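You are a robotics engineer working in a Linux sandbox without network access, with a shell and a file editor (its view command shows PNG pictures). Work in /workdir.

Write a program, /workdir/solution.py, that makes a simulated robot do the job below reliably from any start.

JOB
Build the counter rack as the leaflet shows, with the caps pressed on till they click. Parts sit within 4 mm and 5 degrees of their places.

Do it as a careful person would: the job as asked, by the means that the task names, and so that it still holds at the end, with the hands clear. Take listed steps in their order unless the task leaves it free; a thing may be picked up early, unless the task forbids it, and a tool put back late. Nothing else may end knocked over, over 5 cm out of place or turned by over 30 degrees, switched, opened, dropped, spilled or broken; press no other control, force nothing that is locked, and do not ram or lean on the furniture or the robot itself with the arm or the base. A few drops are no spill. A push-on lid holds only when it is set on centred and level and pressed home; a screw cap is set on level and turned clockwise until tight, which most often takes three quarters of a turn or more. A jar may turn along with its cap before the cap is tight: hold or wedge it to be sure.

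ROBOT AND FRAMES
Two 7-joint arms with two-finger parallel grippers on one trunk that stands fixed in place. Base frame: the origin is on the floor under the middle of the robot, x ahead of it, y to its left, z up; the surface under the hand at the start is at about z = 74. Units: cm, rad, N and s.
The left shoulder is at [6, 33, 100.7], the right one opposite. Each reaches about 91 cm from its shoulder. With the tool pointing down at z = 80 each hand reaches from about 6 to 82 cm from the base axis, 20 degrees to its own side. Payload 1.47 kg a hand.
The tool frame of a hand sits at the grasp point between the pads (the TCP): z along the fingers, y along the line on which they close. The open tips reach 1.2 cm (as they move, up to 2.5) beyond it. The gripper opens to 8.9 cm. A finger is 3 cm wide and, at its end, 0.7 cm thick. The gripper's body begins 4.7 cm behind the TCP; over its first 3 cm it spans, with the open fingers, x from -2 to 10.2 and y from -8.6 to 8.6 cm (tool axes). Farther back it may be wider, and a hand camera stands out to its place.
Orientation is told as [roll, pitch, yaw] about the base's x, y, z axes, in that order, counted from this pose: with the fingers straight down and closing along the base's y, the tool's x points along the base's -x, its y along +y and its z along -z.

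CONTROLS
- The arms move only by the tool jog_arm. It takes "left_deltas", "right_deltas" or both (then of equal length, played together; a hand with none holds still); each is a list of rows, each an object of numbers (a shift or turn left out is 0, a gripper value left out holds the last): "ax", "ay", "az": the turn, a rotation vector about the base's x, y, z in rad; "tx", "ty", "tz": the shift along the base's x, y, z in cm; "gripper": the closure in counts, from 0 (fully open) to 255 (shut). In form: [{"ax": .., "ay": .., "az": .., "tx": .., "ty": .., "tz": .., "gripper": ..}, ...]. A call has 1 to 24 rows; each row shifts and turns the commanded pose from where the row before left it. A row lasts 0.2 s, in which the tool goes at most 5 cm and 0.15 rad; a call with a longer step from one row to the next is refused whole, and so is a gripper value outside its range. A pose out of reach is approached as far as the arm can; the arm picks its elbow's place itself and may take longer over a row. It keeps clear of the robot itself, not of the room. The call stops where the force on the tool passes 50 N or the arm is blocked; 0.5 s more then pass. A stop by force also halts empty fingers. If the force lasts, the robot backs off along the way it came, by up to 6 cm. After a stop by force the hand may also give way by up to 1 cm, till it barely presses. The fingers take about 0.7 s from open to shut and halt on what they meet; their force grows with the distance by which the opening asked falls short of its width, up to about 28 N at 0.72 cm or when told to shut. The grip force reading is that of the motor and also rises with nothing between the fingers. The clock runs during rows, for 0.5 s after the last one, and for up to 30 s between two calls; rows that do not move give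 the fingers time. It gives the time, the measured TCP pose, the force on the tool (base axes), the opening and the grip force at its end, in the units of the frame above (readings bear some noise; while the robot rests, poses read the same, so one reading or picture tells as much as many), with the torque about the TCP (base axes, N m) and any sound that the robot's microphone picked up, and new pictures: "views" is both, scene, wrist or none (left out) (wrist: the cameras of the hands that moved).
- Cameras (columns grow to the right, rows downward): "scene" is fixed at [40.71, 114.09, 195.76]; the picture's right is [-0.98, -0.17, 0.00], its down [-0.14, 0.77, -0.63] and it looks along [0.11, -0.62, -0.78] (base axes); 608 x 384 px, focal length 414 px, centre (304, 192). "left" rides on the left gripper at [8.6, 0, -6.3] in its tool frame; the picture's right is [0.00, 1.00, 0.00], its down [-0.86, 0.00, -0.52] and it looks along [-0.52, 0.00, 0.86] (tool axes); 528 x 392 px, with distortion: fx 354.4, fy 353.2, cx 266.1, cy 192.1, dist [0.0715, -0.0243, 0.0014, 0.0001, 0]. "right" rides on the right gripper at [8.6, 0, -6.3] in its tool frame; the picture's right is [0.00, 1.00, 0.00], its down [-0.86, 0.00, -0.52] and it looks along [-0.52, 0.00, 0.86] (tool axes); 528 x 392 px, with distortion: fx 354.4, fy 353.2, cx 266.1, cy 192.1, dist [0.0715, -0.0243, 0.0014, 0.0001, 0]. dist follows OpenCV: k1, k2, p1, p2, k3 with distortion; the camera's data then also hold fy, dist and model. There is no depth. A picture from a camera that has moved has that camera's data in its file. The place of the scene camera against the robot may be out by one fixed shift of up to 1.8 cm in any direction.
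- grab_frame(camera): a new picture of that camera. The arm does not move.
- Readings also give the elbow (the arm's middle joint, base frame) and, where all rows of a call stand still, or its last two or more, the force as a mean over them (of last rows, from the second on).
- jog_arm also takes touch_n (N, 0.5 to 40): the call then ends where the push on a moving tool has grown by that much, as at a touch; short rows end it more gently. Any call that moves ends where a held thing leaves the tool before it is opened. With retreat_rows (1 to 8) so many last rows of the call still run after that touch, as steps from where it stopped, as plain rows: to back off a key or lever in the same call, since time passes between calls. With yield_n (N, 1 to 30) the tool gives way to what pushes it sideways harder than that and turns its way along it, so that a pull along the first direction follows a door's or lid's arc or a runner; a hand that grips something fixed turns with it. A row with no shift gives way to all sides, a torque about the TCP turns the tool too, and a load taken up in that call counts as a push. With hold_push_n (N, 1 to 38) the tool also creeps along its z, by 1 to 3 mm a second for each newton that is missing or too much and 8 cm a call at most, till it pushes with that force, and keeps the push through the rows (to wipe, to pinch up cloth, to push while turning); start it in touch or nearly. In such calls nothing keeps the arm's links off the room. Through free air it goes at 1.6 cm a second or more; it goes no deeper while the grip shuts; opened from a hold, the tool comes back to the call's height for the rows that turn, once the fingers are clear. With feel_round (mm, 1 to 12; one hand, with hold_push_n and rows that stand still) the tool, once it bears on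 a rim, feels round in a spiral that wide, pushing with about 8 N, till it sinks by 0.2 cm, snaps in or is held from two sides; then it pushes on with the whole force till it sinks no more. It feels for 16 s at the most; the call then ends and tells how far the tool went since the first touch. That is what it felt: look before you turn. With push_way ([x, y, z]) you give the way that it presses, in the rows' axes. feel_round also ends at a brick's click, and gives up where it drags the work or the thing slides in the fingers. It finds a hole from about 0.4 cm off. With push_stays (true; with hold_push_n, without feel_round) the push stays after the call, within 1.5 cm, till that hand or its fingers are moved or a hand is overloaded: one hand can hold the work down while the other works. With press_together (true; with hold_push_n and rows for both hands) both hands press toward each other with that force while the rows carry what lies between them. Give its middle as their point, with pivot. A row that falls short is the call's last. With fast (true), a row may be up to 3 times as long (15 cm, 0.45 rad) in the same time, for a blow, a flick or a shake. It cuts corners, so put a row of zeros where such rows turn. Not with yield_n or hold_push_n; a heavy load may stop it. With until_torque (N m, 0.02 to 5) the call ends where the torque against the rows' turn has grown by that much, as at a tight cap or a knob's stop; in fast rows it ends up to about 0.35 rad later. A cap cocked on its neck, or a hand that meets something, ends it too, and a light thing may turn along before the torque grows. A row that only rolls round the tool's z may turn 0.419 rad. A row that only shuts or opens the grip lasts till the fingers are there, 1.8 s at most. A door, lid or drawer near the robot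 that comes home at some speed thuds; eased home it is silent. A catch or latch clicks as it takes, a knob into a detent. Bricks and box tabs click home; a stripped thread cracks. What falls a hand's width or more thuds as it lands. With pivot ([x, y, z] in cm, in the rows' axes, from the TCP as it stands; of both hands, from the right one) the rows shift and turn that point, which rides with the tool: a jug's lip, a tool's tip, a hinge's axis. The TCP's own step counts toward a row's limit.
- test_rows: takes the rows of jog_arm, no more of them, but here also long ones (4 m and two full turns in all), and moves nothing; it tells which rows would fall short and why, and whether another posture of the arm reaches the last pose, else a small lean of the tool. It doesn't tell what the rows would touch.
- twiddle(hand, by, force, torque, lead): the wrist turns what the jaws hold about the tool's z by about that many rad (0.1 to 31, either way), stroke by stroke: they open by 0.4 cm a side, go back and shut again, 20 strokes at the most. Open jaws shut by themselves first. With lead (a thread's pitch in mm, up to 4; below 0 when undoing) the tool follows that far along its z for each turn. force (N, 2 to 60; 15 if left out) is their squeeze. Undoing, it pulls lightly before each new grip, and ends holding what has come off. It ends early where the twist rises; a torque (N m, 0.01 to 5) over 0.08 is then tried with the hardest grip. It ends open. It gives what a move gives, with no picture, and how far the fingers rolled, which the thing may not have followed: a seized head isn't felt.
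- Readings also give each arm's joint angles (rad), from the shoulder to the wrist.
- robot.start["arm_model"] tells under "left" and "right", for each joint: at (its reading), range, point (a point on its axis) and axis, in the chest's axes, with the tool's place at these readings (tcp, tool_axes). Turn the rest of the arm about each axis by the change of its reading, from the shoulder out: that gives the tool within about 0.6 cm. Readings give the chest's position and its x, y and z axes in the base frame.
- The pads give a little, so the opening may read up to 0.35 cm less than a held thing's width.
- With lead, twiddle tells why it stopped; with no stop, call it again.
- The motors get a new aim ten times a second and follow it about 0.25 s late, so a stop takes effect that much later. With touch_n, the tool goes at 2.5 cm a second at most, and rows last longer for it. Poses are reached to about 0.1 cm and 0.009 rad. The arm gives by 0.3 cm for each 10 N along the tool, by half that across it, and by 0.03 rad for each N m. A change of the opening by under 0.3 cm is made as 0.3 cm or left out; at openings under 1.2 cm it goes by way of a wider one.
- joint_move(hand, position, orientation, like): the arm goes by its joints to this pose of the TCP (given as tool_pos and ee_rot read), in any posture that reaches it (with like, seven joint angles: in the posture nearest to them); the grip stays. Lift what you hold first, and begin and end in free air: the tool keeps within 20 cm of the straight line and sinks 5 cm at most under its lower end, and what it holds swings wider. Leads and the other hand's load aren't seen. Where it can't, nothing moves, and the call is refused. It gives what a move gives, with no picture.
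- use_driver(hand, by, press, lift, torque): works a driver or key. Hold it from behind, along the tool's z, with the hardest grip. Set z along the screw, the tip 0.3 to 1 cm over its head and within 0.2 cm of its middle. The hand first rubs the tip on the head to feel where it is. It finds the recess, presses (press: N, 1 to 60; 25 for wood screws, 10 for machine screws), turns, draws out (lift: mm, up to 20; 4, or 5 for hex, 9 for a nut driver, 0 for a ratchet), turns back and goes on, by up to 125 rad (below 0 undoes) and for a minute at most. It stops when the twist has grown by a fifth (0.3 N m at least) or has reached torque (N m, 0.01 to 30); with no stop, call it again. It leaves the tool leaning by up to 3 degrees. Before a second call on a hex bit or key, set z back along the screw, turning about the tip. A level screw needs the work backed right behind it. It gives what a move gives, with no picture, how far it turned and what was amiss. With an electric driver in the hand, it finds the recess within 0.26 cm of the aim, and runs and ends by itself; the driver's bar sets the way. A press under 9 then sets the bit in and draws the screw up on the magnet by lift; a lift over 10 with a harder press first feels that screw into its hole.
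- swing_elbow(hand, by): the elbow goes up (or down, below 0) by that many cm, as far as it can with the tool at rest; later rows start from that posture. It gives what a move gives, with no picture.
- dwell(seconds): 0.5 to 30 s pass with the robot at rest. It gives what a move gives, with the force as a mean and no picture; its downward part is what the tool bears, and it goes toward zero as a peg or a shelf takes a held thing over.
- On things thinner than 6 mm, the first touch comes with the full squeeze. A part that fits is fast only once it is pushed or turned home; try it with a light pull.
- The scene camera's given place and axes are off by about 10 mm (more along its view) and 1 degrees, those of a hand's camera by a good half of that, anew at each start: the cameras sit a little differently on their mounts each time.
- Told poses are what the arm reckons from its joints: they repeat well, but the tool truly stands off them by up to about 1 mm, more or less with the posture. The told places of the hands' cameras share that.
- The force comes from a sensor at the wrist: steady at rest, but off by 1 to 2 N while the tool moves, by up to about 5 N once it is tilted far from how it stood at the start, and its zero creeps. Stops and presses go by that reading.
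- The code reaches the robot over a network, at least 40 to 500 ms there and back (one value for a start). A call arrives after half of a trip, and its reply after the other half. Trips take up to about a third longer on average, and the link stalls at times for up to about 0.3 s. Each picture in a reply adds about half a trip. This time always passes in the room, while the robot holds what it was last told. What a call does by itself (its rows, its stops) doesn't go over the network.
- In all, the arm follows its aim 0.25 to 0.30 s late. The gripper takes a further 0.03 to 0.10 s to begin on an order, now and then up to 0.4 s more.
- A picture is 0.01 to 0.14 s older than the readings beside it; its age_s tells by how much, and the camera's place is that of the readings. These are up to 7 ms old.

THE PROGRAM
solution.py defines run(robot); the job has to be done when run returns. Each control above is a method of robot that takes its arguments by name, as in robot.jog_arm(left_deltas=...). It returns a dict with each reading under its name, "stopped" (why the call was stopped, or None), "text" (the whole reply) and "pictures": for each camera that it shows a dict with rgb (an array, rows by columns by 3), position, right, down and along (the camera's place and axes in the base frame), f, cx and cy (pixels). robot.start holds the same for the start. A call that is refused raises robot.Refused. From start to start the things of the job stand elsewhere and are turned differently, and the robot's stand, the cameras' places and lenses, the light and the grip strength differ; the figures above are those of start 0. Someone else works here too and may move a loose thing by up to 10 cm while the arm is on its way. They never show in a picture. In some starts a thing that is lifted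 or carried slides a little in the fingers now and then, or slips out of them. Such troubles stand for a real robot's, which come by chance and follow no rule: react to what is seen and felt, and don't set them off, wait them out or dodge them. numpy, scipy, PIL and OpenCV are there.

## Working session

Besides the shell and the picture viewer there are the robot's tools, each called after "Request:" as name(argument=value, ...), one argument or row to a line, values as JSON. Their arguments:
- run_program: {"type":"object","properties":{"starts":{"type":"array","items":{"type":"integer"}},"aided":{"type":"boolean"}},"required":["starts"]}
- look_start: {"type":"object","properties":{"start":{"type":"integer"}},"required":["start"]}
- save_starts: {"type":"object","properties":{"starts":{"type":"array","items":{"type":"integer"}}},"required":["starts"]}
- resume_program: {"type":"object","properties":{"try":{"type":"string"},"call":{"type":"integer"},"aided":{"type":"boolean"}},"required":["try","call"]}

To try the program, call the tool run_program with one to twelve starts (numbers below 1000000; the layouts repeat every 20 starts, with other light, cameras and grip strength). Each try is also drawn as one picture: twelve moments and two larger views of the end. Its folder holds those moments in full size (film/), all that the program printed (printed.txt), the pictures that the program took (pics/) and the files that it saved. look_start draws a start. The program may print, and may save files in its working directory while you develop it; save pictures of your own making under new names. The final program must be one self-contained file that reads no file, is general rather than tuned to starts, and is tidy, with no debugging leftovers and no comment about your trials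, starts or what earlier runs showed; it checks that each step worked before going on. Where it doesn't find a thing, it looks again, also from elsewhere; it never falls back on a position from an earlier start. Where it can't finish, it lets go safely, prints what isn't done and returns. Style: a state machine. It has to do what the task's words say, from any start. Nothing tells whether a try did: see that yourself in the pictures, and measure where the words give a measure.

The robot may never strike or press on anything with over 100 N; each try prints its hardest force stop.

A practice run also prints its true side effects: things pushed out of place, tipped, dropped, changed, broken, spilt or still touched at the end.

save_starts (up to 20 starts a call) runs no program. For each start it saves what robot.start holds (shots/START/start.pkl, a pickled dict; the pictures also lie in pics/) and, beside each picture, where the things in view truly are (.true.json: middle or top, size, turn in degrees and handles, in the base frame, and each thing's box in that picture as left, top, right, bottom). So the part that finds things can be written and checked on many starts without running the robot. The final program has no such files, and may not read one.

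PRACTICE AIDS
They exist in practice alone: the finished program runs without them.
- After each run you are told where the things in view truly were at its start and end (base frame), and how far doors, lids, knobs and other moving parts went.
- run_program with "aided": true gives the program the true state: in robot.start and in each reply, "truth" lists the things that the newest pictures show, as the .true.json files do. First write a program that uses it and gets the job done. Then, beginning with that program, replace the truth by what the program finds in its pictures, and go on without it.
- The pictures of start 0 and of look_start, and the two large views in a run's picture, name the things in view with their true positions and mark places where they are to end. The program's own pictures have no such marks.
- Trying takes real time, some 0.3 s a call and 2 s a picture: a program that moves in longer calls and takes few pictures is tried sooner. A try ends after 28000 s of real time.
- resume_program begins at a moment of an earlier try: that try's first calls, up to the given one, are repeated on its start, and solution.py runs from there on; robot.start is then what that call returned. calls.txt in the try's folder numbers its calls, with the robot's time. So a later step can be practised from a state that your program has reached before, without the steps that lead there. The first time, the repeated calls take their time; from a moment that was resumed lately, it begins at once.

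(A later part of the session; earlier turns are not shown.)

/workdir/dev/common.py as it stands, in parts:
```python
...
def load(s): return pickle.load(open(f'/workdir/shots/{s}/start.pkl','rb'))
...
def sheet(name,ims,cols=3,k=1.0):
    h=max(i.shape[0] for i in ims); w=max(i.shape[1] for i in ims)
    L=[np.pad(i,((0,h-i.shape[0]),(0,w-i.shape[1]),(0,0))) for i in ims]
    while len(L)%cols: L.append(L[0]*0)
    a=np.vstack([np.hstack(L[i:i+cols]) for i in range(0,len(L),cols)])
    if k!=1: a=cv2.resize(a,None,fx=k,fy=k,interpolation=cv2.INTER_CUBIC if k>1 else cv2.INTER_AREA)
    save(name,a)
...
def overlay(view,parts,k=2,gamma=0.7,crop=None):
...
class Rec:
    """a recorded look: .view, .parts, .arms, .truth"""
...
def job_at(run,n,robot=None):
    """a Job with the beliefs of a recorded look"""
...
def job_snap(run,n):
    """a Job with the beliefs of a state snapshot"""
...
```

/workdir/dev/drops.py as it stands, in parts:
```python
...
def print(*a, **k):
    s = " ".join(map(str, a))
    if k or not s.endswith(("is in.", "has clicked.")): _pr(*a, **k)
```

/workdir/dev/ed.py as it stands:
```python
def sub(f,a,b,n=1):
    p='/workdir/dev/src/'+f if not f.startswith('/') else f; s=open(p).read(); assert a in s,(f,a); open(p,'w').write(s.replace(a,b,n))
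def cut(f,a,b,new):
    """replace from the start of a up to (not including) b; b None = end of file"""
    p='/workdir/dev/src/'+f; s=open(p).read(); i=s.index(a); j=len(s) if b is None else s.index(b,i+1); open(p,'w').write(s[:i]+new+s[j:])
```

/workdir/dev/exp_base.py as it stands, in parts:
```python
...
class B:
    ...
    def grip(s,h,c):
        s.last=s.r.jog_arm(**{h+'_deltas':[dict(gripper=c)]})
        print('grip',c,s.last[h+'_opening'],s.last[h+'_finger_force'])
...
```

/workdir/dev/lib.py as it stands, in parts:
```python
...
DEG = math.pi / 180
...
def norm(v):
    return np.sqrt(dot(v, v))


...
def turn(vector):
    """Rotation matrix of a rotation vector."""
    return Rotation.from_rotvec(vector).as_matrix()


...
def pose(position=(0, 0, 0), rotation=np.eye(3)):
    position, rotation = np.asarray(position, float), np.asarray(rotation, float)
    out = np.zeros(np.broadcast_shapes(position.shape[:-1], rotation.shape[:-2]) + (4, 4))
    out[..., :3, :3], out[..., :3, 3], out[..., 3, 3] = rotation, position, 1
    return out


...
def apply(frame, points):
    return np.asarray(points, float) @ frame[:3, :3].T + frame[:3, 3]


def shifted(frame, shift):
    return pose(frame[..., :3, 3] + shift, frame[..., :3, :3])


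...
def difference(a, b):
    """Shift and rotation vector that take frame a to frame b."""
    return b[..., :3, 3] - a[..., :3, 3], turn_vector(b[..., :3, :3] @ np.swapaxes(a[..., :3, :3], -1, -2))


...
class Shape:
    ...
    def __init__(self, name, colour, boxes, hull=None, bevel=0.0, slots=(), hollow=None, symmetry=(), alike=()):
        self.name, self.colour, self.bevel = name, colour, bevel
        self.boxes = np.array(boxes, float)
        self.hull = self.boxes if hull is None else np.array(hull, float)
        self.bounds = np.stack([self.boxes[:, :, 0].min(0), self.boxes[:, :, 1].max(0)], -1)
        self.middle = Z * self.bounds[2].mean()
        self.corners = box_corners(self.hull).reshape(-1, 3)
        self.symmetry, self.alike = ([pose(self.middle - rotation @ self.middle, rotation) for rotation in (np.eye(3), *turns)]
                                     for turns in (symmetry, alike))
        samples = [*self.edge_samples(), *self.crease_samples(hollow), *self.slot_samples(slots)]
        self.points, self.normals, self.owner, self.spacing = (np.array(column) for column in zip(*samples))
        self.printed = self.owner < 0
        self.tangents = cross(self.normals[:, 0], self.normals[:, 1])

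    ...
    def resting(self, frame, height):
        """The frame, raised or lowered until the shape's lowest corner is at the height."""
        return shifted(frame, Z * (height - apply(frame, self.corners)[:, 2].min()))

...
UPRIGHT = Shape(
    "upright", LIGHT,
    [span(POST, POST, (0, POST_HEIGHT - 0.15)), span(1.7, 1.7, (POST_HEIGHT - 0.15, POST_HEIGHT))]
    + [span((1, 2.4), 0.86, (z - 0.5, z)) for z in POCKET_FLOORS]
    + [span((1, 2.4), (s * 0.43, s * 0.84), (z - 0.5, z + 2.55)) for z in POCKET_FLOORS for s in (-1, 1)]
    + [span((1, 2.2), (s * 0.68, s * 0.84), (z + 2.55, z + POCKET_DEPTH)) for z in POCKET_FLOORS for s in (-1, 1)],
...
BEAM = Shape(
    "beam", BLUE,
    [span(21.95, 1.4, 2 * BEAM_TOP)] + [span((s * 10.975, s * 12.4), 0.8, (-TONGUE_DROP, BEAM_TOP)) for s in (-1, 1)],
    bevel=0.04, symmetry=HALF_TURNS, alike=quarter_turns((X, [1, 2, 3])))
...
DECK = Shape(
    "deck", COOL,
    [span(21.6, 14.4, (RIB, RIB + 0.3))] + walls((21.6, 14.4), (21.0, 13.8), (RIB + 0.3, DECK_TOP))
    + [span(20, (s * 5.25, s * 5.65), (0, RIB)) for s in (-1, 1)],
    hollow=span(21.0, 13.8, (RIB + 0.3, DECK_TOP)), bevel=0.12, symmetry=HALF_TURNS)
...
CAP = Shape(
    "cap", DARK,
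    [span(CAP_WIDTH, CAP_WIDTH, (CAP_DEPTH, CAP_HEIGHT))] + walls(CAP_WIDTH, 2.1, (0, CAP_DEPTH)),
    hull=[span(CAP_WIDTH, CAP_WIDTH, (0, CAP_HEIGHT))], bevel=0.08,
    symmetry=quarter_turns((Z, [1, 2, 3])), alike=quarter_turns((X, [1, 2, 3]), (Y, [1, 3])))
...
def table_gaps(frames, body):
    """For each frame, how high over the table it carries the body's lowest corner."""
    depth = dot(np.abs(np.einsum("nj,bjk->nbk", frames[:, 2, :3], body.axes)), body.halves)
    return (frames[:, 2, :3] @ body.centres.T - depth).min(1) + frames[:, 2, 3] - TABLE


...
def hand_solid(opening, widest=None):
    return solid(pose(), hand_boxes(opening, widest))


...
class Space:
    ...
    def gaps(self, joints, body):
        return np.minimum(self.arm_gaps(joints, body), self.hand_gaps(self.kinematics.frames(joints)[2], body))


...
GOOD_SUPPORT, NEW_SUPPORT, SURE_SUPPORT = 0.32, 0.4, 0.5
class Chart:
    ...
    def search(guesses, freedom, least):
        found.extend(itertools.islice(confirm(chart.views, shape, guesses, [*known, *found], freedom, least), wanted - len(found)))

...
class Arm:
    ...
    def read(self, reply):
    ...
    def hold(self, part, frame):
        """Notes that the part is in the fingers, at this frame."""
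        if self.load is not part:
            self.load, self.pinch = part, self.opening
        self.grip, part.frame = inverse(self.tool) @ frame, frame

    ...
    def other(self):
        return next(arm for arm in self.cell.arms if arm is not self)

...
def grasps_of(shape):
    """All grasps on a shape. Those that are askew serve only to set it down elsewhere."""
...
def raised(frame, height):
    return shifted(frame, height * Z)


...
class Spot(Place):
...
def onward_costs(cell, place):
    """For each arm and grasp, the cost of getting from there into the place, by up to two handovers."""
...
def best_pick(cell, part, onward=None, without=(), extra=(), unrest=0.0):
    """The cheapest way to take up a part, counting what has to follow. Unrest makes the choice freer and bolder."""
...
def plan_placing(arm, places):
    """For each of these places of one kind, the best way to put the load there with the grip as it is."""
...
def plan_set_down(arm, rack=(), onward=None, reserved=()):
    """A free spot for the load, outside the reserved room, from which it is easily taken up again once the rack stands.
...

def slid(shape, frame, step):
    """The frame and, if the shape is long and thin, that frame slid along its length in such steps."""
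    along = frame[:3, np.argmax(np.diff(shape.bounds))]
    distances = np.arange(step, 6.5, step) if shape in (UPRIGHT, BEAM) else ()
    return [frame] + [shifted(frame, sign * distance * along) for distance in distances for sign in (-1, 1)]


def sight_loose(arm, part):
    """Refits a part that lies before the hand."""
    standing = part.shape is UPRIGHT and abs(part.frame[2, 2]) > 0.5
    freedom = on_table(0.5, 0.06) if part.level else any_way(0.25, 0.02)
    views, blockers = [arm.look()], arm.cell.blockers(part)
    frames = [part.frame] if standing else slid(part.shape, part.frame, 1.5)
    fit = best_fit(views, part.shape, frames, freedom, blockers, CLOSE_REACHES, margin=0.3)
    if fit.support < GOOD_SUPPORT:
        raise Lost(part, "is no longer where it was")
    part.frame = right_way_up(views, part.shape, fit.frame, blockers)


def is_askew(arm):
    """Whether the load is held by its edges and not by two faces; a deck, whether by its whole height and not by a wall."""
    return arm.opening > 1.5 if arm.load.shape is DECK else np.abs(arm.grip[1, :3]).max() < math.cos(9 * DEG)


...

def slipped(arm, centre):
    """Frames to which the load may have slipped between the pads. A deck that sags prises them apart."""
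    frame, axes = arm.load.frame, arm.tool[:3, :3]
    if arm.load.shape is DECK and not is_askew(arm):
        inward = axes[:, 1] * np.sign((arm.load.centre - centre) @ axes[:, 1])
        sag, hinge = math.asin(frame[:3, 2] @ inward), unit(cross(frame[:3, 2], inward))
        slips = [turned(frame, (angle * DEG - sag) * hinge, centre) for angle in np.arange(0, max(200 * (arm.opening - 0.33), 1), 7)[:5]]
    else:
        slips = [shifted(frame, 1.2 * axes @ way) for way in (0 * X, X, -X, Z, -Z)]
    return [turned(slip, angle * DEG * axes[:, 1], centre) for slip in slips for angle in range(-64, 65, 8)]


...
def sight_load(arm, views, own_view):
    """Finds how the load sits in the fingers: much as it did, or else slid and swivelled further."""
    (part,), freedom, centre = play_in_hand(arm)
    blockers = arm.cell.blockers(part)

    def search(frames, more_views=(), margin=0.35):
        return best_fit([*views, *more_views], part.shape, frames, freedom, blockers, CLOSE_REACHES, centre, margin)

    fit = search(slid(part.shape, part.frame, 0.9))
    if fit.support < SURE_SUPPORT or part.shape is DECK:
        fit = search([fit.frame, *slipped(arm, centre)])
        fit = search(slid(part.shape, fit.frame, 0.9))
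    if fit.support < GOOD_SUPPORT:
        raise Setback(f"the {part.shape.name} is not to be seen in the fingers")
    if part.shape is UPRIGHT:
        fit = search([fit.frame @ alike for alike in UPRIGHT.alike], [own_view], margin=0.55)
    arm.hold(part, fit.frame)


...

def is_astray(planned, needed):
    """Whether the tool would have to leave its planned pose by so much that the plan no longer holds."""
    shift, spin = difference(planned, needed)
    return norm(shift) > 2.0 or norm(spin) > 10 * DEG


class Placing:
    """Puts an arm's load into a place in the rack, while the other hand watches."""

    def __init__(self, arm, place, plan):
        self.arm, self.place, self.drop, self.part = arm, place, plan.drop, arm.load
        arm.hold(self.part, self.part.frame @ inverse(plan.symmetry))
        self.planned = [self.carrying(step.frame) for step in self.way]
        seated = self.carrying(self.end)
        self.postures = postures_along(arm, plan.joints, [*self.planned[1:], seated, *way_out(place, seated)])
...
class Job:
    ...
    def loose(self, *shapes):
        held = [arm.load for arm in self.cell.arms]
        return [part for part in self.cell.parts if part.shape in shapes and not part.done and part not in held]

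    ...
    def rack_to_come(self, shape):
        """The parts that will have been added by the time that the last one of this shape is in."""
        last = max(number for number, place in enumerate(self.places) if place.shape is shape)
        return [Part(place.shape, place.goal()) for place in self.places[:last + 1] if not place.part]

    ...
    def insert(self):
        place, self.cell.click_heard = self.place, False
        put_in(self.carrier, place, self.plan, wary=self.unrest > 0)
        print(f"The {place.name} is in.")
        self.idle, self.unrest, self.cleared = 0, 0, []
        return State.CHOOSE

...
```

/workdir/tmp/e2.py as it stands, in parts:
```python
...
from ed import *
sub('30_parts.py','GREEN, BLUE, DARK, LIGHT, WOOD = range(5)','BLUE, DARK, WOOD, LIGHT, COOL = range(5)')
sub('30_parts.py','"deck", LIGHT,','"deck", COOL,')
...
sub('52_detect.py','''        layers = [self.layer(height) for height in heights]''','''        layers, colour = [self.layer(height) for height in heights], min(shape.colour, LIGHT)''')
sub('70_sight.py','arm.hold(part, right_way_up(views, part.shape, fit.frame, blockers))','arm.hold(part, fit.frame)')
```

```bash
cd /workdir && cat dev/src/45_fit.py; cat dev/ed.py
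```

```text
# --------------------------------------------------------------------------------------
# Fitting a part's edges to pictures
# --------------------------------------------------------------------------------------

Trace = namedtuple("Trace", "index points slopes offsets weights outline")
Fit = namedtuple("Fit", "frame support count detail", defaults=(0.0, 0, 0.0))

COLOUR_AXES = np.array([[0.33, 0.34, 0.33], [-1.0, 2.0, -1.0], [-0.6, 0.0, 0.6]], np.float32).T
PROFILE_STEP, SAMPLE_PIXELS = 0.5, 5.0
CANDIDATES = 4
TELLING_CONTRAST = {BLUE: 0.11, DARK: 0.11, WOOD: 0.11, LIGHT: 0.11, COOL: 0.06}


def visible_edges(lens, shape, frame, blockers):
    """The edge samples that a camera sees: their numbers, places and outward ways, and which are on the outline."""
    points = apply(frame, shape.points)
    rays = lens.frame[:3, 3] - points
    index = np.nonzero(shape.spacing * lens.focal[0] > SAMPLE_PIXELS * norm(rays))[0]
    points, normals, rays, printed = points[index], shape.normals[index] @ frame[:3, :3].T, unit(rays[index]), shape.printed[index]
    facing = dot(normals, rays[:, None])
    facing[printed] = facing[printed, :1] - 0.15
    seen = (facing.max(1) > 0.1) & lens.holds(lens.project(points), 4)
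    index, points, normals, rays, facing = (column[seen] for column in (index, points, normals, rays, facing))
    corner = normals.sum(1)
    free = lens.unblocked(points + 0.03 * corner, [(frame, shape.boxes), *blockers])
    outline = facing.min(1) < 0.0
    outward = unit(cross(cross(normals[:, 0], normals[:, 1]), rays))
    outward *= np.where(dot(outward, np.where(shape.printed[index, None], normals[:, 1], corner)) < 0, -1, 1)[:, None]
    bulge = np.where(outline[:, None], outward, corner / math.sqrt(2))
    points = points + shape.bevel * (bulge - corner)
    back, eye, tested = inverse(frame), lens.frame[:3, 3], free & outline
    outline[tested] = ~pierces(apply(back, eye), apply(back, 3 * (points + 0.1 * outward)[tested] - 2 * eye), shape.boxes)
    return index[free], points[free], outward[free], outline[free]


def trace(view, shape, frame, blockers, reach):
    """Looks across each visible edge of the model for edges in the picture, up to reach pixels off."""
    index, points, outward, outline = visible_edges(view, shape, frame, blockers)
    if not len(index):
        return None
    pixels = view.project(points)
    gradients = (view.project(points[:, None] + 0.01 * np.eye(3)) - pixels[:, None]) / 0.01
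    along = unit(np.einsum("ni,nij->nj", shape.tangents[index] @ frame[:3, :3].T, gradients))
    across = along[:, ::-1] * (1, -1)
    slopes = np.einsum("nij,nj->ni", gradients, across)
    sign = np.where(dot(slopes, outward) < 0, -1, 1)[:, None]
    across, slopes = across * sign, slopes * sign

    steps = np.arange(-reach - 2, reach + 2.01, PROFILE_STEP)
    line = pixels[:, None] + steps[:, None] * across[:, None]
    profile = sum(sample(view.rgb, line + shift * along[:, None]) for shift in (-1.6, -0.5, 0.5, 1.6)) / 4 @ COLOUR_AXES
    profile[..., 1:] = cv2.blur(np.ascontiguousarray(profile[..., 1:]), (3, 1)) * 0.6
    change = norm(profile[:, 4:] + profile[:, 3:-1] - profile[:, 1:-3] - profile[:, :-4])
    level = profile[:, 2:-2, 0] + 25
    before, peak, after = change[:, :-2], change[:, 1:-1], change[:, 2:]
    contrast = np.where((peak > before) & (peak >= after) & view.holds(line[:, 3:-3], 1), peak / level[:, 1:-1], 0)
    best = np.argsort(-contrast, 1)[:, :CANDIDATES]
    before, peak, after, contrast = (np.take_along_axis(v, best, 1) for v in (before, peak, after, contrast))
    offsets = steps[3:-3][best] + PROFILE_STEP * np.clip((after - before) / (4 * peak - 2 * (before + after) + 1e-6), -1, 1)

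    own = view.classes[shape.colour]
    inner, outer = (sample(own, pixels[:, None] + (offsets + side)[..., None] * across[:, None]) for side in (-1.6, 1.8))
    likeness = np.where(outline[:, None], (0.15 + 0.85 * inner) * (1 - 0.35 * outer), 0.08 + 0.62 * inner * outer)
    brightening = np.take_along_axis(profile[:, 5:-1, 0] - profile[:, 1:-5, 0], best, 1) > 0
    likeness = np.where(shape.printed[index, None], brightening * ramp(contrast, 0.1, 0.3), likeness)
    weights = contrast ** 2 / (contrast ** 2 + TELLING_CONTRAST[shape.colour] ** 2) * likeness
    return Trace(index, points, slopes, offsets, weights, outline)


def motion_slopes(found, centre):
    """Pixels of edge shift for each unit of shift of the part and of turn about the centre."""
    return np.hstack([found.slopes, cross(found.points - centre, found.slopes)])


def associate(offsets, weights, predicted, blur):
    """Soft choice among the picture's edges: for each sample its weight, aim and degree of match."""
    match = weights * np.exp(-0.5 * ((offsets - predicted[..., None]) / blur) ** 2)
    total = match.sum(-1)
    return total / (total + 0.12), (match * offsets).sum(-1) / (total + 1e-12), match.max(-1)


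def moved(frame, step, centre):
    return shifted(turned(frame, step[3:], centre), step[:3])


def on_table(shift, spin):
    """The ways in which a thing that rests on a level surface can be off."""
    return np.diag([shift, shift, 0, 0, 0, spin])[:, [0, 1, 5]]


def any_way(shift, spin):
    return np.diag([shift] * 3 + [spin] * 3)


def fit_pose(views, shape, frame, freedom, blockers=(), reaches=(8, 3), centre=None, starts=24):
    """Moves the model onto the pictures' edges.

    The columns of freedom are the ways in which the pose may be off, each as long as is to be
    expected. The result tells how well the edges match, how many of them are in sight, and how
    well those within the outline match.
    """
    centre = apply(frame, shape.middle) if centre is None else centre
    random = np.random.default_rng(0)
    size = freedom.shape[1]
    state, result = np.zeros(size), Fit(frame)
    for number, reach in enumerate(reaches):
        now = moved(frame, freedom @ state, centre)
        found = [t for t in (trace(view, shape, now, blockers, reach) for view in views) if t]
        if sum(len(t.index) for t in found) < 8:
            return Fit(now)
        slopes = np.vstack([motion_slopes(t, centre + (freedom @ state)[:3]) for t in found]) @ freedom
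        offsets, weights = np.vstack([t.offsets for t in found]), np.vstack([t.weights for t in found])
        telling = np.concatenate([np.where(t.outline | shape.printed[t.index], 1.0, 0.2) for t in found])
        products = (slopes[:, :, None] * slopes[:, None]).reshape(len(slopes), -1)
        steps = random.normal(size=(starts if number == 0 else max(1, starts // 4), size))
        steps *= np.minimum(1, 0.5 * reach / (np.abs(steps @ slopes.T).mean(1, keepdims=True) + 1e-9))
        steps[0] = 0
        for blur in np.geomspace(max(0.3 * reach, 0.9), 0.7, 9 if reach > 3 else 5):
            share, aim, _ = associate(offsets, weights, steps @ slopes.T, blur)
            share /= (1.5 * blur) ** 2
            information = (share @ products).reshape(-1, size, size) + np.eye(size)
            steps = np.linalg.solve(information, ((share * aim) @ slopes - state)[..., None])[..., 0]
        match = associate(offsets, weights, steps @ slopes.T, 0.8)[2]
        best = np.argmax(match.sum(1) - 0.4 * dot(steps + state, steps + state))
        state = state + steps[best]
        result = Fit(moved(frame, freedom @ state, centre), match[best] @ telling / telling.sum(), telling.sum(),
                     match[best] @ (telling < 1) / (1 + (telling < 1).sum()))
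    return result


Unknown = namedtuple("Unknown", "parts freedom centre")
MOUNTING_ERROR = np.diag([0.5, 0.5, 0.8, 0.008, 0.008, 0.008])


def adjust(views, unknowns, scenery, reaches, wobble=0.05, mounting=False):
    """Refines the poses of several parts together with the pictures' own small errors.

    Each unknown moves its parts as one. With mounting, the cameras' mountings are refined too.
    """
    cameras = list(dict.fromkeys(view.camera for view in views))
    freedoms = ([camera.doubt * mounting * MOUNTING_ERROR for camera in cameras] + [any_way(wobble, 0.024 * wobble)] * len(views)
                + [unknown.freedom for unknown in unknowns])
    ends = np.cumsum([freedom.shape[1] for freedom in freedoms])
    columns = np.split(np.arange(ends[-1]), ends[:-1])
    first_view, first_unknown = len(cameras), len(cameras) + len(views)
    parts = list(dict.fromkeys(part for unknown in unknowns for part in unknown.parts))
    everything = list(dict.fromkeys([*parts, *scenery]))
    state = np.zeros(ends[-1])
    for reach in reaches:
        blocks = []
        for (number, view), part in itertools.product(enumerate(views, first_view), parts):
            found = trace(view, part.shape, part.frame, [other.blocker for other in everything if other is not part], reach)
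            if found:
                eye = -motion_slopes(found, view.frame[:3, 3]) @ np.kron(np.eye(2), view.frame[:3, :3])
                motions = {cameras.index(view.camera): eye, number: eye}
                motions.update((k, motion_slopes(found, unknown.centre))
                               for k, unknown in enumerate(unknowns, first_unknown) if part in unknown.parts)
                blocks.append((np.concatenate([columns[k] for k in motions]),
                               np.hstack([motion @ freedoms[k] for k, motion in motions.items()]), found))
        step = np.zeros_like(state)
        for blur in np.geomspace(max(0.4 * reach, 0.9), 0.7, 7):
            information, pull = np.eye(len(state)), -state
            for used, slopes, found in blocks:
                share, aim, _ = associate(found.offsets, found.weights, slopes @ step[used], blur)
                weighted = slopes.T * share / (1.5 * blur) ** 2
                information[np.ix_(used, used)] += weighted @ slopes
                pull[used] += weighted @ aim
            step = np.linalg.solve(information, pull)
        state = state + step
        changes = [freedom @ step[used] for freedom, used in zip(freedoms, columns)]
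        for owner, change in zip([*cameras, *views], changes):
            owner.error = owner.error @ pose(change[:3], turn(change[3:]))
        for unknown, change in zip(unknowns, changes[first_unknown:]):
            for part in unknown.parts:
                part.frame = moved(part.frame, change, unknown.centre)


def calibrate(views, parts, scenery, reaches):
    """Refines the cameras' mountings on parts that rest on the table."""
    adjust(views, [Unknown([part], on_table(1.0, 0.03), part.centre) for part in parts], scenery, reaches, mounting=True)
def sub(f,a,b,n=1):
    p='/workdir/dev/src/'+f if not f.startswith('/') else f; s=open(p).read(); assert a in s,(f,a); open(p,'w').write(s.replace(a,b,n))
def cut(f,a,b,new):
    """replace from the start of a up to (not including) b; b None = end of file"""
    p='/workdir/dev/src/'+f; s=open(p).read(); i=s.index(a); j=len(s) if b is None else s.index(b,i+1); open(p,'w').write(s[:i]+new+s[j:])
```

```bash
cd /workdir && cat dev/src/52_detect.py
```

```text
# --------------------------------------------------------------------------------------
# Finding the parts in a set of pictures
# --------------------------------------------------------------------------------------

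WHOLE_TABLE = np.array([(24.0, 108.0), (-82.0, 82.0)])
ROOM = np.array([*WHOLE_TABLE, (TABLE - 1, TABLE + 33)])
GOOD_SUPPORT, NEW_SUPPORT, SURE_SUPPORT = 0.32, 0.4, 0.5


class Chart:
    """The pictures laid over one another on level planes: what lies in a plane agrees in all."""

    SCALE, BORDER = 3, 72

    def __init__(self, views, tall=()):
        self.views, self.origin, self.layers = views, WHOLE_TABLE[:, 0], {}
        self.cells = (np.diff(WHOLE_TABLE)[:, 0] // 2).astype(int) + 1
        self.size = self.cells * 2 * self.SCALE
        self.sources = []
        for view in views:
            clear = 1 - cv2.dilate(view.cover([*view.blockers, *(part.blocker for part in tall)]), np.ones((5, 5)))
            clear[[0, -1]] = clear[:, [0, -1]] = 0
            tones = cv2.GaussianBlur(view.rgb @ COLOUR_AXES, (0, 0), 0.8)
            self.sources.append((cv2.merge([*cv2.split(tones), clear.astype(np.float32)]), cv2.merge(view.classes[:COOL])))

    def place(self, cell):
        return self.origin + (np.asarray(cell) + 0.5) / self.SCALE

    def layer(self, height):
        """Maps of the colour classes, and of the edges by the cosine and sine of twice their way."""
        if height not in self.layers:
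            axes = [start + 2 * np.arange(-1, count + 1) + 1 for start, count in zip(self.origin, self.cells)]
            grid, rim = np.stack(np.meshgrid(*axes, [height], indexing="ij"), -1)[:, :, 0], 2 * self.SCALE
            total, weight = np.zeros((*self.size, 6), np.float32), np.zeros((*self.size, 1), np.float32)
            for view, (tones, classes) in zip(self.views, self.sources):
                pixels = cv2.resize(view.project(grid).astype(np.float32), None, fx=rim, fy=rim)[rim:-rim, rim:-rim]
                flat = sample(tones, pixels)
                clear = cv2.erode(np.ascontiguousarray(flat[..., 3]), np.ones((3, 3)))[..., None]
                gx, gy = (cv2.Sobel(flat, -1, k, 1 - k)[..., :3] / (4 * flat[..., :1] + 100) for k in (0, 1))
                xx, yy, xy = dot(gx, gx), dot(gy, gy), dot(gx, gy)
                edges = cv2.merge([xx - yy, 2 * xy]) / (xx + yy + 0.07 ** 2)[..., None]
                total[..., :4] += sample(classes, pixels) * clear
                total[..., 4:] += edges * clear
                weight += clear
            maps = (total / (weight + 0.2)).transpose(2, 0, 1)
            self.layers[height] = np.pad(maps, ((0, 0), (self.BORDER,) * 2, (self.BORDER,) * 2))
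        return self.layers[height]

    def probes(self, shape, rest):
        """Where to look for the shape's colour, for other colours and for its level edges."""
        coarse = np.isinf(shape.spacing) & ~shape.printed
        points, normals = apply(rest, shape.points[coarse]), shape.normals[coarse] @ rest[:3, :3].T
        upper = normals[..., 2].min(1) > -0.9
        points, normals = points[upper], normals[upper]
        outward = unit((normals * (np.abs(normals[..., 2:]) < 0.9) * (1, 1, 0)).sum(1))
        outer = ~shape.contains(apply(inverse(rest), points + 1.2 * outward - 0.2 * Z)) & (dot(outward, points - rest[:3, 3]) > 0)
        chosen = np.random.default_rng(0).permutation(np.nonzero(outer)[0])[:40]
        points, outward, level = points[chosen], outward[chosen], normals[chosen, :, 2].max(1) > 0.9
        low = np.round(points[:, 2] * 2) / 2
        heights = np.where(points[:, 2] < TABLE + 7, low, 3 * np.round(points[:, 2] / 3))
        return points, outward, level, heights

    def guesses(self, shape, rest):
        """Scores and frames for the shape, lying as in rest but shifted and turned on the level."""
        points, outward, level, heights = self.probes(shape, rest)
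        layers, colour = [self.layer(height) for height in heights], min(shape.colour, LIGHT)
        period = math.pi if shape is BAR else 2 * math.pi / len(shape.symmetry)
        step = np.clip(0.55 / norm(points[:, :2]).max(), 3 * DEG, 15 * DEG)
        best, best_yaw = np.zeros(self.size, np.float32), np.zeros(self.size, np.float32)
        for yaw in np.arange(0, period, step):
            rotation, score = turn(yaw * Z), np.zeros(self.size, np.float32)
            for point, way, edge, maps in zip(points @ rotation.T, outward @ rotation.T, level, layers):
                terms = [(colour, -0.5, 1.0), (colour, 1.1, -0.6)]
                if edge:
                    terms += [(4, 0.0, way[0] ** 2 - way[1] ** 2), (5, 0.0, 2 * way[0] * way[1])]
                for channel, offset, weight in terms:
                    x, y = (self.BORDER + round(self.SCALE * (point[k] + offset * way[k])) for k in (0, 1))
                    cv2.scaleAdd(maps[channel, x:x + self.size[0], y:y + self.size[1]], weight / len(points), score, score)
            best_yaw[score > best] = yaw
            np.maximum(best, score, out=best)
        peaks = np.argwhere((best >= cv2.dilate(best, np.ones((7, 7)))) & (best > 0.45))
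        return [(best[x, y], pose((*self.place((x, y)), 0), turn(best_yaw[x, y] * Z)) @ rest) for x, y in peaks]


def overlaps(shape, frame, parts, depth):
    """Whether the shape would reach into the table or into a part; a thing may stand in the holder."""
    others = merged([solid(part.frame, part.shape.hull if part.shape is LEAFLET else part.shape.boxes)
                     for part in parts if part.shape is not HOLDER])
    body = solid(pose(), shape.hull if shape is LEAFLET else shape.boxes)
    return min(body_gaps(frame[None], body, others)[0], table_gaps(frame[None], body)[0]) < -depth


def levelled(shape, frame):
    """The frame, turned about the shape's middle until its steepest axis is upright."""
    steepest = frame[:3, np.argmax(np.abs(frame[2, :3]))]
    lean = cross(steepest * np.sign(steepest[2]), Z)
    return turned(frame, unit(lean) * math.asin(min(1, norm(lean))), apply(frame, shape.middle))


def settled(views, shape, fit, blockers):
    """The fit, or one that rests squarely on the table if that suits the pictures as well."""
    rest = shape.resting(levelled(shape, fit.frame), TABLE)
    if norm(apply(rest, shape.corners) - apply(fit.frame, shape.corners)).max() > 1.5:
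        return fit
    resting = fit_pose(views, shape, rest, on_table(0.5, 0.05), blockers, (5, 2))
    sunk = apply(fit.frame, shape.corners)[:, 2].min() < TABLE + 0.3
    return resting if resting.support > (0.8 if sunk else 0.97) * fit.support else fit


def evidence(fit):
    return (fit.support - 0.25) * math.sqrt(fit.count)


def best_fit(views, shape, frames, freedom, blockers, reaches=(7, 3, 2), centre=None, margin=0.0):
    """The best of the fits that begin at each of the frames; another has to beat the first one by the margin."""
    if len(frames) > 3:
        fits = [fit_pose(views, shape, frame, freedom, blockers, reaches[:1], centre) for frame in frames[1:]]
        frames = [frames[0], *(fit.frame for fit in sorted(fits, key=evidence)[-3:])]
    first, *others = (fit_pose(views, shape, frame, freedom, blockers, reaches, centre) for frame in frames)
    return max([first, *(fit for fit in others if evidence(fit) > evidence(first) + margin)], key=evidence)


def turned_over(shape, frame):
    """The frame, and those in which the shape lies in the same spot with another side up."""
    bottom = apply(frame, shape.corners)[:, 2].min()
    return [shape.resting(frame @ alike, bottom) for alike in shape.alike]


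def right_way_up(views, shape, frame, blockers):
    """A cap has the same outline upside down, but its top is even and its hollow is not."""
    if shape is not CAP:
        return frame
    grid, votes = np.array(list(itertools.product(np.linspace(-0.95, 0.95, 7), repeat=2))), 0.0
    for view in views:
        facing = unit(view.frame[:3, 3] - apply(frame, CAP.middle)) @ frame[:3, 2]
        points = apply(frame, np.column_stack([grid, np.full(len(grid), CAP_HEIGHT * (facing > 0))]))
        pixels = view.project(points)
        if abs(facing) > 0.4 and view.holds(pixels).all() and view.unblocked(points, blockers).all():
            darkest, brightest = np.percentile(sample(cv2.blur(view.rgb, (3, 3)), pixels[None]).sum(-1), (10, 90))
            votes += facing * (2 * ramp(brightest / (darkest + 1), 1.22, 1.5) - 1) / norm(points[0] - view.frame[:3, 3])
    return frame @ CAP_FLIP if votes > 0 else frame


def usual_guesses(chart, shape):
    """Frames at which the shape may stand on the table as it was laid out, each with its variants."""
    rest = shape.resting(pose(rotation=LEAFLET_LEAN if shape is LEAFLET else np.eye(3)), TABLE)
    spins = pose(rotation=turn(np.outer(np.arange(0, 360, 30 if shape is UPRIGHT else 360) * DEG, Z)))
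    return [(score, frame @ spins) for score, frame in chart.guesses(shape, rest)]


def fallen_guesses(chart, shape, heights):
    """Frames at which the shape may have come to lie, on any side and on top of other things."""
    template, rotation = (BAR, turn(X * math.pi / 2)) if shape is UPRIGHT else (shape, np.eye(3))
    rest = pose(-rotation @ shape.middle, rotation)
    return [(score, turned_over(shape, frame)) for height in heights
            for score, frame in chart.guesses(template, template.resting(rest, height))]


def colour_votes(view, colour, known, points):
    """For each point, how far the picture speaks for or against something unknown of the colour being there."""
    alike, every = (cv2.dilate(view.cover([*view.blockers, *(part.blocker for part in parts)]), np.ones((5, 5)))
                    for parts in ([part for part in known if min(part.shape.colour, LIGHT) == colour], known))
    shown = cv2.dilate(view.classes[colour], np.ones((3, 3)))
    votes = np.pad((shown * (1 - alike) - 2 * (1 - shown) * (1 - every))[1:-1, 1:-1], 1)
    eye = view.frame[:3, 3]
    beyond = (eye + (points - eye) * (eye[2] - TABLE) / np.maximum(eye[2] - points[..., 2:], 1.0))[..., :2]
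    before_table = ((beyond > WHOLE_TABLE[:, 0] + 5) & (beyond < WHOLE_TABLE[:, 1] - 5)).all(-1)
    return np.minimum(sample(votes, view.project(points).reshape(len(points), -1, 2)).reshape(before_table.shape), before_table)


def leaning_guesses(views, shape, known):
    """Frames in any attitude at which the shape would explain most of its colour, found by a narrowing random search."""
    random, eyes = np.random.default_rng(0), np.array([view.frame[:3, 3] for view in views])
    grid = np.stack(np.meshgrid(*(np.arange(*limits) + 0.5 for limits in ROOM), indexing="ij"), -1)
    votes = np.stack([colour_votes(view, min(shape.colour, LIGHT), known, grid) for view in views], -1)
    seeds, size = grid[votes.sum(-1) > 1.5], np.diff((BAR if shape is UPRIGHT else shape).bounds)[:, 0]
    if not len(seeds):
        return []
    votes[[0, -1]] = votes[:, [0, -1]] = votes[:, :, [0, -1]] = -1.0
    probes = random.uniform(-0.5, 0.5, (60, 3)) * size

    def scores(frames):
        places = probes @ frames[:, :3, :3].transpose(0, 2, 1) + frames[:, None, :3, 3] - ROOM[:, 0]
        cells = np.clip(places.astype(int), 0, np.array(grid.shape[:3]) - 1)
        areas = np.abs(unit(eyes - frames[:, None, :3, 3]) @ frames[:, :3, :3]) @ (size.prod() / size)
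        return dot(votes[cells[..., 0], cells[..., 1], cells[..., 2]].mean(1), areas)

    def scattered(frames, count, spread):
        steps = spread * random.normal(size=(len(frames) * count, 6)) * (np.arange(len(frames) * count) % count > 0)[:, None]
        frames = np.repeat(frames, count, 0)
        return pose(frames[:, :3, 3] + 2.0 * steps[:, :3], turn(0.25 * steps[:, 3:]) @ frames[:, :3, :3])

    frames = pose(random.choice(seeds, 8000), Rotation.random(8000, random).as_matrix())
    for spread in np.geomspace(1.0, 0.08, 16):
        frames = scattered(frames[np.argsort(-scores(frames))[:round(200 * spread)]], 40, spread)
        frames = frames[scores(frames).reshape(-1, 40).argmax(1) + np.arange(0, len(frames), 40)]
    blockers, fits = [part.blocker for part in known], []
    for _ in range(3):
        fits += [fit_pose(views, shape, frame @ pose(-shape.middle), any_way(1.2, 0.12), blockers, (20, 10, 5, 3)) for frame in frames]
        fits.sort(key=evidence, reverse=True)
        if fits[0].support > SURE_SUPPORT:
            break
        frames = scattered(np.array([fit.frame @ pose(shape.middle) for fit in fits[:2]]), 6, 0.35)
    return [(evidence(fit), [fit.frame]) for fit in fits]


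def is_double(views, shape, frame, parts):
    """Whether the pictures show a known part of the same kind where the shape would be."""
    twins = [(part.frame, grown(shape.hull, 0.5)) for part in parts if part.shape is shape]
    axis = np.argmax(np.diff(shape.bounds))
    points = apply(frame, shape.middle + np.outer(np.linspace(-0.4, 0.4, 5), np.diff(shape.bounds)[axis] * np.eye(3)[axis]))
    hits = [hit for view in views if view.holds(view.project(points)).all()
            for hit in ~view.unblocked(1.3 * points - 0.3 * view.frame[:3, 3], twins)[view.unblocked(points)]]
    return bool(hits) and np.mean(hits) > 0.7


def examine(views, shape, frames, freedom, others):
    """The best fit from these frames; one that does not agree with the other parts has no support."""
    blockers = [part.blocker for part in others]
    fit = fit_pose(views, shape, frames[0], freedom, blockers, (7,))
    if fit.support > 0.5 * GOOD_SUPPORT:
        fit = best_fit(views, shape, frames, freedom, blockers)
    if fit.support > 0.8 * GOOD_SUPPORT:
        fit = best_fit(views, shape, turned_over(shape, fit.frame), freedom, blockers, (5, 3, 2), margin=0.08)
        if shape is DECK:
            flipped = fit_pose(views, shape, fit.frame @ DECK_FLIP, any_way(0.5, 0.03), blockers, (5, 3, 2))
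            fit = max(fit, flipped, key=lambda each: each.detail + 0.5 * each.support + 0.02 * each.frame[2, 2])
        fit = settled(views, shape, fit, blockers)
        sunk_in = overlaps(shape, fit.frame, others, 0.9 if shape is DECK else 0.5)
        if evidence(fit) < 1.6 or sunk_in or is_double(views, shape, fit.frame, others):
            return fit._replace(support=0.8 * GOOD_SUPPORT)
    return fit


def confirm(views, shape, guesses, known, freedom, least):
    """Fits the likeliest guesses and yields the parts that the pictures bear out, till too many have failed."""
    others, patience = list(known), 2.0
    for _, frames in sorted(guesses, key=lambda guess: -guess[0]):
        frames = [frame for frame in frames if not overlaps(shape, frame, others, 0.9)]
        if frames and not is_double(views, shape, frames[0], others):
            fit = examine(views, shape, frames, freedom, others)
            if fit.support > least:
                others.append(Part(shape, right_way_up(views, shape, fit.frame, [other.blocker for other in others])))
                yield others[-1]
            elif (patience := patience - 0.04 - fit.support) < 0:
                return


def find(chart, shape, wanted, known, hints=(), shelves=()):
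    """Up to so many parts of the shape besides the known ones; hints are frames at which one may be."""
    found = []

    def search(guesses, freedom, least):
        found.extend(itertools.islice(confirm(chart.views, shape, guesses, [*known, *found], freedom, least), wanted - len(found)))

    search([(0, [frame]) for frame in hints], any_way(0.8, 0.08), NEW_SUPPORT)
    if len(found) < wanted:
        search(usual_guesses(chart, shape), np.diag([0.6, 0.6, 0.3, 0.004, 0.004, 0.15]), GOOD_SUPPORT)
    if len(found) < wanted and shape in (UPRIGHT, BEAM, DECK, CAP):
        search(fallen_guesses(chart, shape, [*TABLE + np.arange(4.0), *shelves]), any_way(0.7, 0.08), NEW_SUPPORT)
    if len(found) < wanted and shape in (UPRIGHT, BEAM, DECK):
        search(leaning_guesses(chart.views, shape, [*known, *found]), any_way(0.4, 0.04), NEW_SUPPORT)
    return found
```

```bash
cd /workdir && cat > tmp/ls.py <<'E'
import glob,re,collections
D=collections.defaultdict(list)
for f in sorted(glob.glob('runs/02[68]_*/log.txt')):
    cur=None
    for l in open(f,errors='ignore'):
        m=re.search(r'  pick \w+ (\w+)',l)
        if m: cur=m.group(1)
        m=re.search(r'  load \[(.*?)\] (\d+) \[(.*?)\] \[(.*?)\] sup ([\d.]+) n (\d+)',l)
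        if m: D[cur].append((float(m.group(5)),int(m.group(6)),f.split('/')[1],m.group(1),m.group(2),[float(x) for x in m.group(3).split()],[float(x) for x in m.group(4).split()]))
import numpy as np
for k,v in D.items():
    s=np.array([x[0] for x in v]); print(k,len(v),np.percentile(s,[1,5,25,50,75]).round(2),(s<.5).mean().round(2))
    for x in v:
        if np.linalg.norm(x[5])>2.0 or np.linalg.norm(x[6])>12: print('   ',x)
E
python3 tmp/ls.py
```

```text
upright 124 [0.34 0.36 0.43 0.49 0.54] 0.52
beam 230 [0.46 0.53 0.6  0.64 0.7 ] 0.02
    (0.57, 75, '028_start112', '190, 192', '193', [7.15, 0.03, 0.55], [0.3, -3.2, 0.7])
    (0.63, 107, '028_start118', '493, 495', '496', [0.85, -8.4, 0.06], [-0.2, 0.2, -0.7])
deck 185 [0.36 0.42 0.5  0.54 0.6 ] 0.24
    (0.54, 204, '026_start107', '289, 292', '293', [-0.8, 0.03, -1.75], [0.4, 12.7, -1.5])
    (0.36, 193, '028_start114', '455, 464', '465', [-0.02, -2.48, 1.29], [-62.6, 3.1, 4.2])
    (0.35, 227, '028_start114', '475, 477', '478', [2.05, -0.72, 0.82], [-6.5, -40.5, -21.2])
cap 133 [0.44 0.46 0.53 0.6  0.66] 0.12
    (0.45, 25, '028_start120', '541, 548', '549', [-0.32, -0.09, -0.22], [-0.0, 15.6, -0.1])
    (0.67, 14, '028_start120', '552, 558', '559', [0.49, -0.0, 0.35], [0.1, -15.6, 0.1])
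    (0.47, 28, '028_start122', '585, 595', '596', [-0.57, 0.1, -0.38], [0.1, 15.7, 0.1])
```

```bash
cd /workdir && cp -r dev/src tmp/src_028 && python3 - <<'E'
import sys; sys.path.insert(0,'dev')
from ed import *
cut('70_sight.py','def slid(','def sight_loose','''def slid(frame, axis, step, furthest):
    """The frame, and that frame slid to and fro along one of its axes in such steps."""
    return [frame] + [shifted(frame, sign * distance * frame[:3, axis]) for distance in np.arange(step, furthest, step) for sign in (-1, 1)]


''')
sub('70_sight.py','''    standing = part.shape is UPRIGHT and abs(part.frame[2, 2]) > 0.5
''','''    lying = part.shape is BEAM or part.shape is UPRIGHT and abs(part.frame[2, 2]) < 0.5
''')
sub('70_sight.py','''    frames = [part.frame] if standing else slid(part.shape, part.frame, 1.5)
''','''    frames = slid(part.frame, part.shape.long_axis, 1.5, 6.5 * lying)
''')
sub('70_sight.py','''def slipped(arm, centre):
    """Frames to which the load may have slipped between the pads. A deck that sags prises them apart."""
    frame, axes = arm.load.frame, arm.tool[:3, :3]
''','''def slid_in_hand(arm, frame):
    """Frames to which the load may have slid from this one: along its length, a deck along the edge that it is held by."""
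    shape = arm.load.shape
    if shape is DECK:
        return slid(frame, np.argmax(np.abs(arm.grip[0, :2])), 1.3, 11.0)
    return slid(frame, shape.long_axis, 0.9, 10.0 * (shape is not CAP))


def slipped(arm, frame, centre):
    """Frames to which the load may have swivelled from this one. A deck that sags prises the pads apart."""
    axes = arm.tool[:3, :3]
''')
sub('70_sight.py','''    fit = search(slid(part.shape, part.frame, 0.9))
    if fit.support < SURE_SUPPORT or part.shape is DECK:
        fit = search([fit.frame, *slipped(arm, centre)])
        fit = search(slid(part.shape, fit.frame, 0.9))
''','''    fit = search(slid_in_hand(arm, part.frame))
    if fit.support < SURE_SUPPORT or part.shape is DECK:
        frames = [part.frame, fit.frame] if is_astray(part.frame, fit.frame) else [part.frame]
        fit = search([fit.frame, *(slip for frame in frames for slip in slipped(arm, frame, centre))])
        fit = search(slid_in_hand(arm, fit.frame))
''')
# is_astray moves up into the geometry of sight
s=open('dev/src/72_skills.py').read(); i=s.index('def is_astray'); j=s.index('class Placing')
open('dev/src/72_skills.py','w').write(s[:i]+s[j:])
sub('70_sight.py','def is_askew(','''def is_astray(planned, found):
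    """Whether two poses are so far apart that a plan for the one does not hold for the other."""
    shift, spin = difference(planned, found)
    return norm(shift) > 2.0 or norm(spin) > 10 * DEG


def is_askew(''')
sub('30_parts.py','''        self.middle = Z * self.bounds[2].mean()
''','''        self.middle, self.long_axis = Z * self.bounds[2].mean(), np.argmax(np.diff(self.bounds))
''')
sub('52_detect.py','''    axis = np.argmax(np.diff(shape.bounds))
    points = apply(frame, shape.middle + np.outer(np.linspace(-0.4, 0.4, 5), np.diff(shape.bounds)[axis] * np.eye(3)[axis]))
''','''    points = apply(frame, shape.middle + np.outer(np.linspace(-0.4, 0.4, 5), (np.diff(shape.bounds) * np.eye(3))[shape.long_axis]))
''')
E
grep -n "slid(" dev/src/*.py; python3 dev/build.py dev/log.py dev/cap_time.py
cat > tmp/ld.py <<'E'
import sys,time; sys.path.insert(0,'/workdir/dev')
from common import *
import lib as L
np.set_printoptions(precision=2,suppress=True,linewidth=200)
last={}
_b=L.best_fit
def bf(*a,**k):
    last['f']=_b(*a,**k); return last['f']
L.best_fit=bf
def one(run,ns,own,show=None):
    j=job_at(run,own); arm=j.carrier; views=[Rec(run,n).view for n in ns]; ov=Rec(run,own).view
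    f0=arm.load.frame; t=time.time()
    try: L.sight_load(arm,views,ov); msg=''
    except L.Setback as e: msg=str(e)
    s,w=L.difference(f0,arm.load.frame)
    if show is not None: show+=[overlay(v,j.cell.parts,k=.6) for v in views+[ov]]
    return arm.load.shape.name,s,(w/L.DEG).round(1),last['f'].support,last['f'].count,time.time()-t,msg
if __name__=='__main__':
    ims=[]
    for a in sys.argv[1:]:
        run,ns=a.split(':'); ns=[int(n) for n in ns.split(',')]
        print(a,*one(run,ns[:-1],ns[-1],ims))
    sheet('a',ims,3)
E
export OMP_NUM_THREADS=1 OPENBLAS_NUM_THREADS=1; python3 tmp/ld.py 028_start114:455,464,465 028_start123:623,626,627 028_start123:634,649,650 028_start123:667,669,670
```

```text
dev/src/70_sight.py:154:def slid(frame, axis, step, furthest):
dev/src/70_sight.py:164:    frames = slid(part.frame, part.shape.long_axis, 1.5, 6.5 * lying)
dev/src/70_sight.py:195:        return slid(frame, np.argmax(np.abs(arm.grip[0, :2])), 1.3, 11.0)
dev/src/70_sight.py:196:    return slid(frame, shape.long_axis, 0.9, 10.0 * (shape is not CAP))
028_start114:455,464,465 deck [-0.26  6.14 -0.46] [-0.8  3.7  0.1] 0.45085330210140184 136.20000000000002 2.9214844703674316 
028_start123:623,626,627 deck [-0.09  6.43 -0.14] [-0.4  2.1 -0.3] 0.5352702229421822 169.8 2.628939628601074 
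028_start123:634,649,650 deck [4.1  5.8  1.26] [17.2 -9.7 -0.2] 0.49128197618628366 149.60000000000002 2.5212032794952393 
028_start123:667,669,670 deck [-0.1   7.07  1.22] [20.2  1.7 -0.5] 0.42022267297251414 156.40000000000003 2.5594465732574463 
```

View /workdir/tmp/a.png

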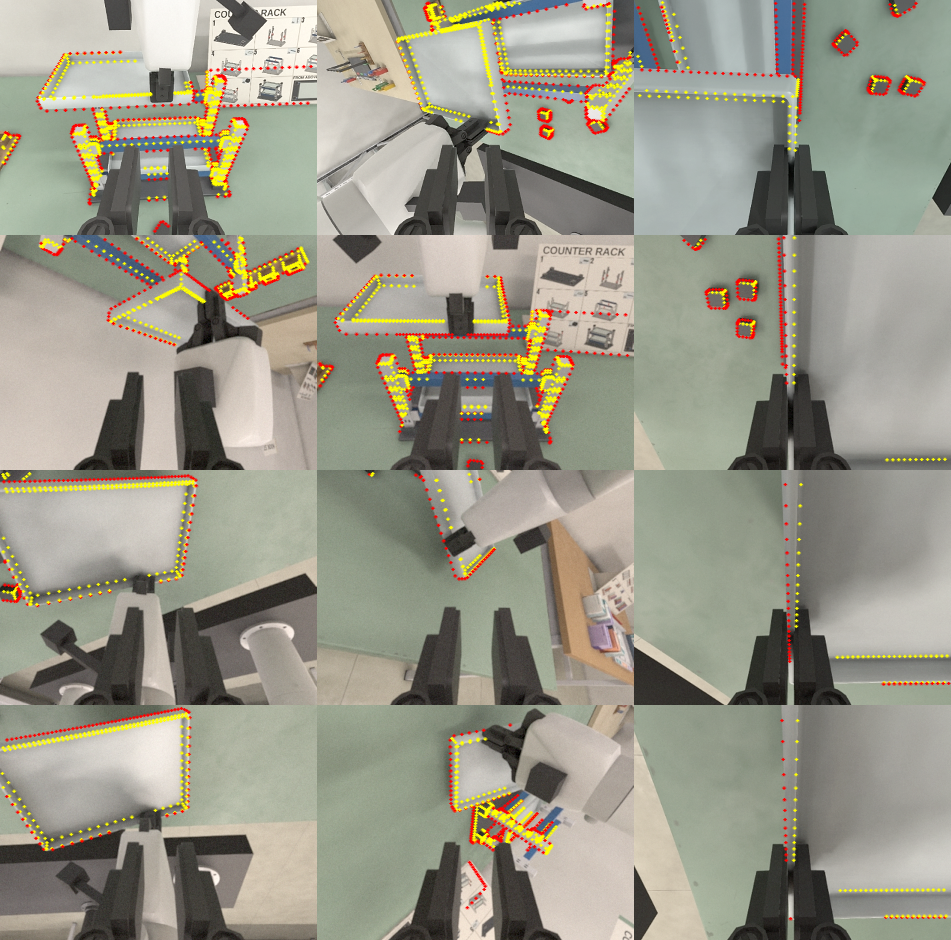

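```bash
cd /workdir && cat > tmp/capflip.py <<'E'
import sys,time; sys.path.insert(0,'/workdir/dev')
from common import *
import lib as L
np.set_printoptions(precision=2,suppress=True,linewidth=200)
rng=np.random.default_rng(int(sys.argv[1]))
for trial in range(int(sys.argv[2])):
    job=job_snap('028_start119',1223); cell=job.cell
    cap=job.loose(L.CAP)[0]
    if trial:
        rest=[L.turn(L.X*np.pi),L.turn(L.X*np.pi/2)][trial%3==2]
        cap.frame=L.CAP.resting(L.pose((*rng.uniform((36,-40),(54,45)),0),L.turn(L.Z*rng.uniform(0,6.3))@rest),74.)
    onward=L.onward_costs(cell,job.place); out=[]; t=time.time()
    for k in range(5):
        p=L.best_pick(cell,cap,onward)
        if not np.isfinite(p.cost): out.append('none'); break
        arm=p.arm; arm.joints=p.joints; arm.tool=L.raised(cap.frame@p.tool,4.5); arm.opening=p.width; arm.hold(cap,L.raised(cap.frame,4.5))
        plan=L.plan_placing(arm,[job.place])[0]
        out.append(f'{arm.name[0]} up {cap.frame[2,2]:.0f} az {p.tool[2,2]:.2f} c {p.cost:.0f}')
        if np.isfinite(plan.cost): out.append('IN %.0f'%plan.cost); break
        try: spot,plan=L.plan_set_down(arm,job.rack_to_come(L.CAP),onward)
        except L.Setback as e: out.append(str(e)); break
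        arm.load=None; cap.frame=spot.rest; out.append('drop %.1f'%plan.drop)
    print(trial,' | '.join(out),'%.0fs'%(time.time()-t),flush=True)
E
export OMP_NUM_THREADS=1 OPENBLAS_NUM_THREADS=1; python3 tmp/capflip.py 0 4; python3 - <<'E'
import sys; sys.path.insert(0,'/workdir/dev')
import lib as L, numpy as np
g=L.grasps_of(L.CAP); t=g.tools
for up,name in ((L.pose(),'right'),(L.CAP_FLIP,'flipped')):
    f=L.raised(up,74.); gaps=L.table_gaps(f@t,L.hand_solid(2.7,3.8))
    print(name,{round(float(a),2):round(float(gaps[(np.abs(t[:,2,2]-a)<.01)&~g.askew].max()),2) for a in np.unique(t[:,2,2].round(2))})
E
```

```text
0 l up -1 az 0.97 c 30 | drop 0.3 | l up -1 az 0.97 c 30 | drop 0.3 | l up -1 az 0.97 c 30 | drop 0.3 | l up -1 az 0.97 c 30 | drop 0.3 | l up -1 az 0.97 c 30 | drop 0.3 5s
1 r up -1 az 0.97 c 30 | drop 0.3 | r up -1 az 0.97 c 30 | drop 0.3 | r up -1 az 0.97 c 30 | drop 0.3 | r up -1 az 0.97 c 30 | drop 0.3 | r up -1 az 0.97 c 30 | drop 0.3 5s
2 r up 0 az -0.50 c 4 | IN 3 0s
3 l up -1 az 0.97 c 30 | drop 0.3 | l up -1 az 0.97 c 30 | drop 0.3 | l up -1 az 0.97 c 30 | drop 0.3 | l up -1 az 0.97 c 30 | drop 0.3 | l up -1 az 0.97 c 30 | drop 0.3 5s
right {-1.0: 1.1, -0.97: 0.84, -0.87: 0.59, -0.71: 0.36, -0.5: 0.04, -0.26: -2.19, -0.0: -5.15, 0.26: -8.88, 0.5: -12.52, 0.71: -16.03, 0.87: -18.37, 0.97: -19.4, 1.0: -19.03}
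flipped {-1.0: -19.23, -0.97: -19.6, -0.87: -18.57, -0.71: -16.23, -0.5: -12.72, -0.26: -9.08, -0.0: -5.35, 0.26: -2.39, 0.5: -0.16, 0.71: 0.16, 0.87: 0.39, 0.97: 0.64, 1.0: 0.9}
```

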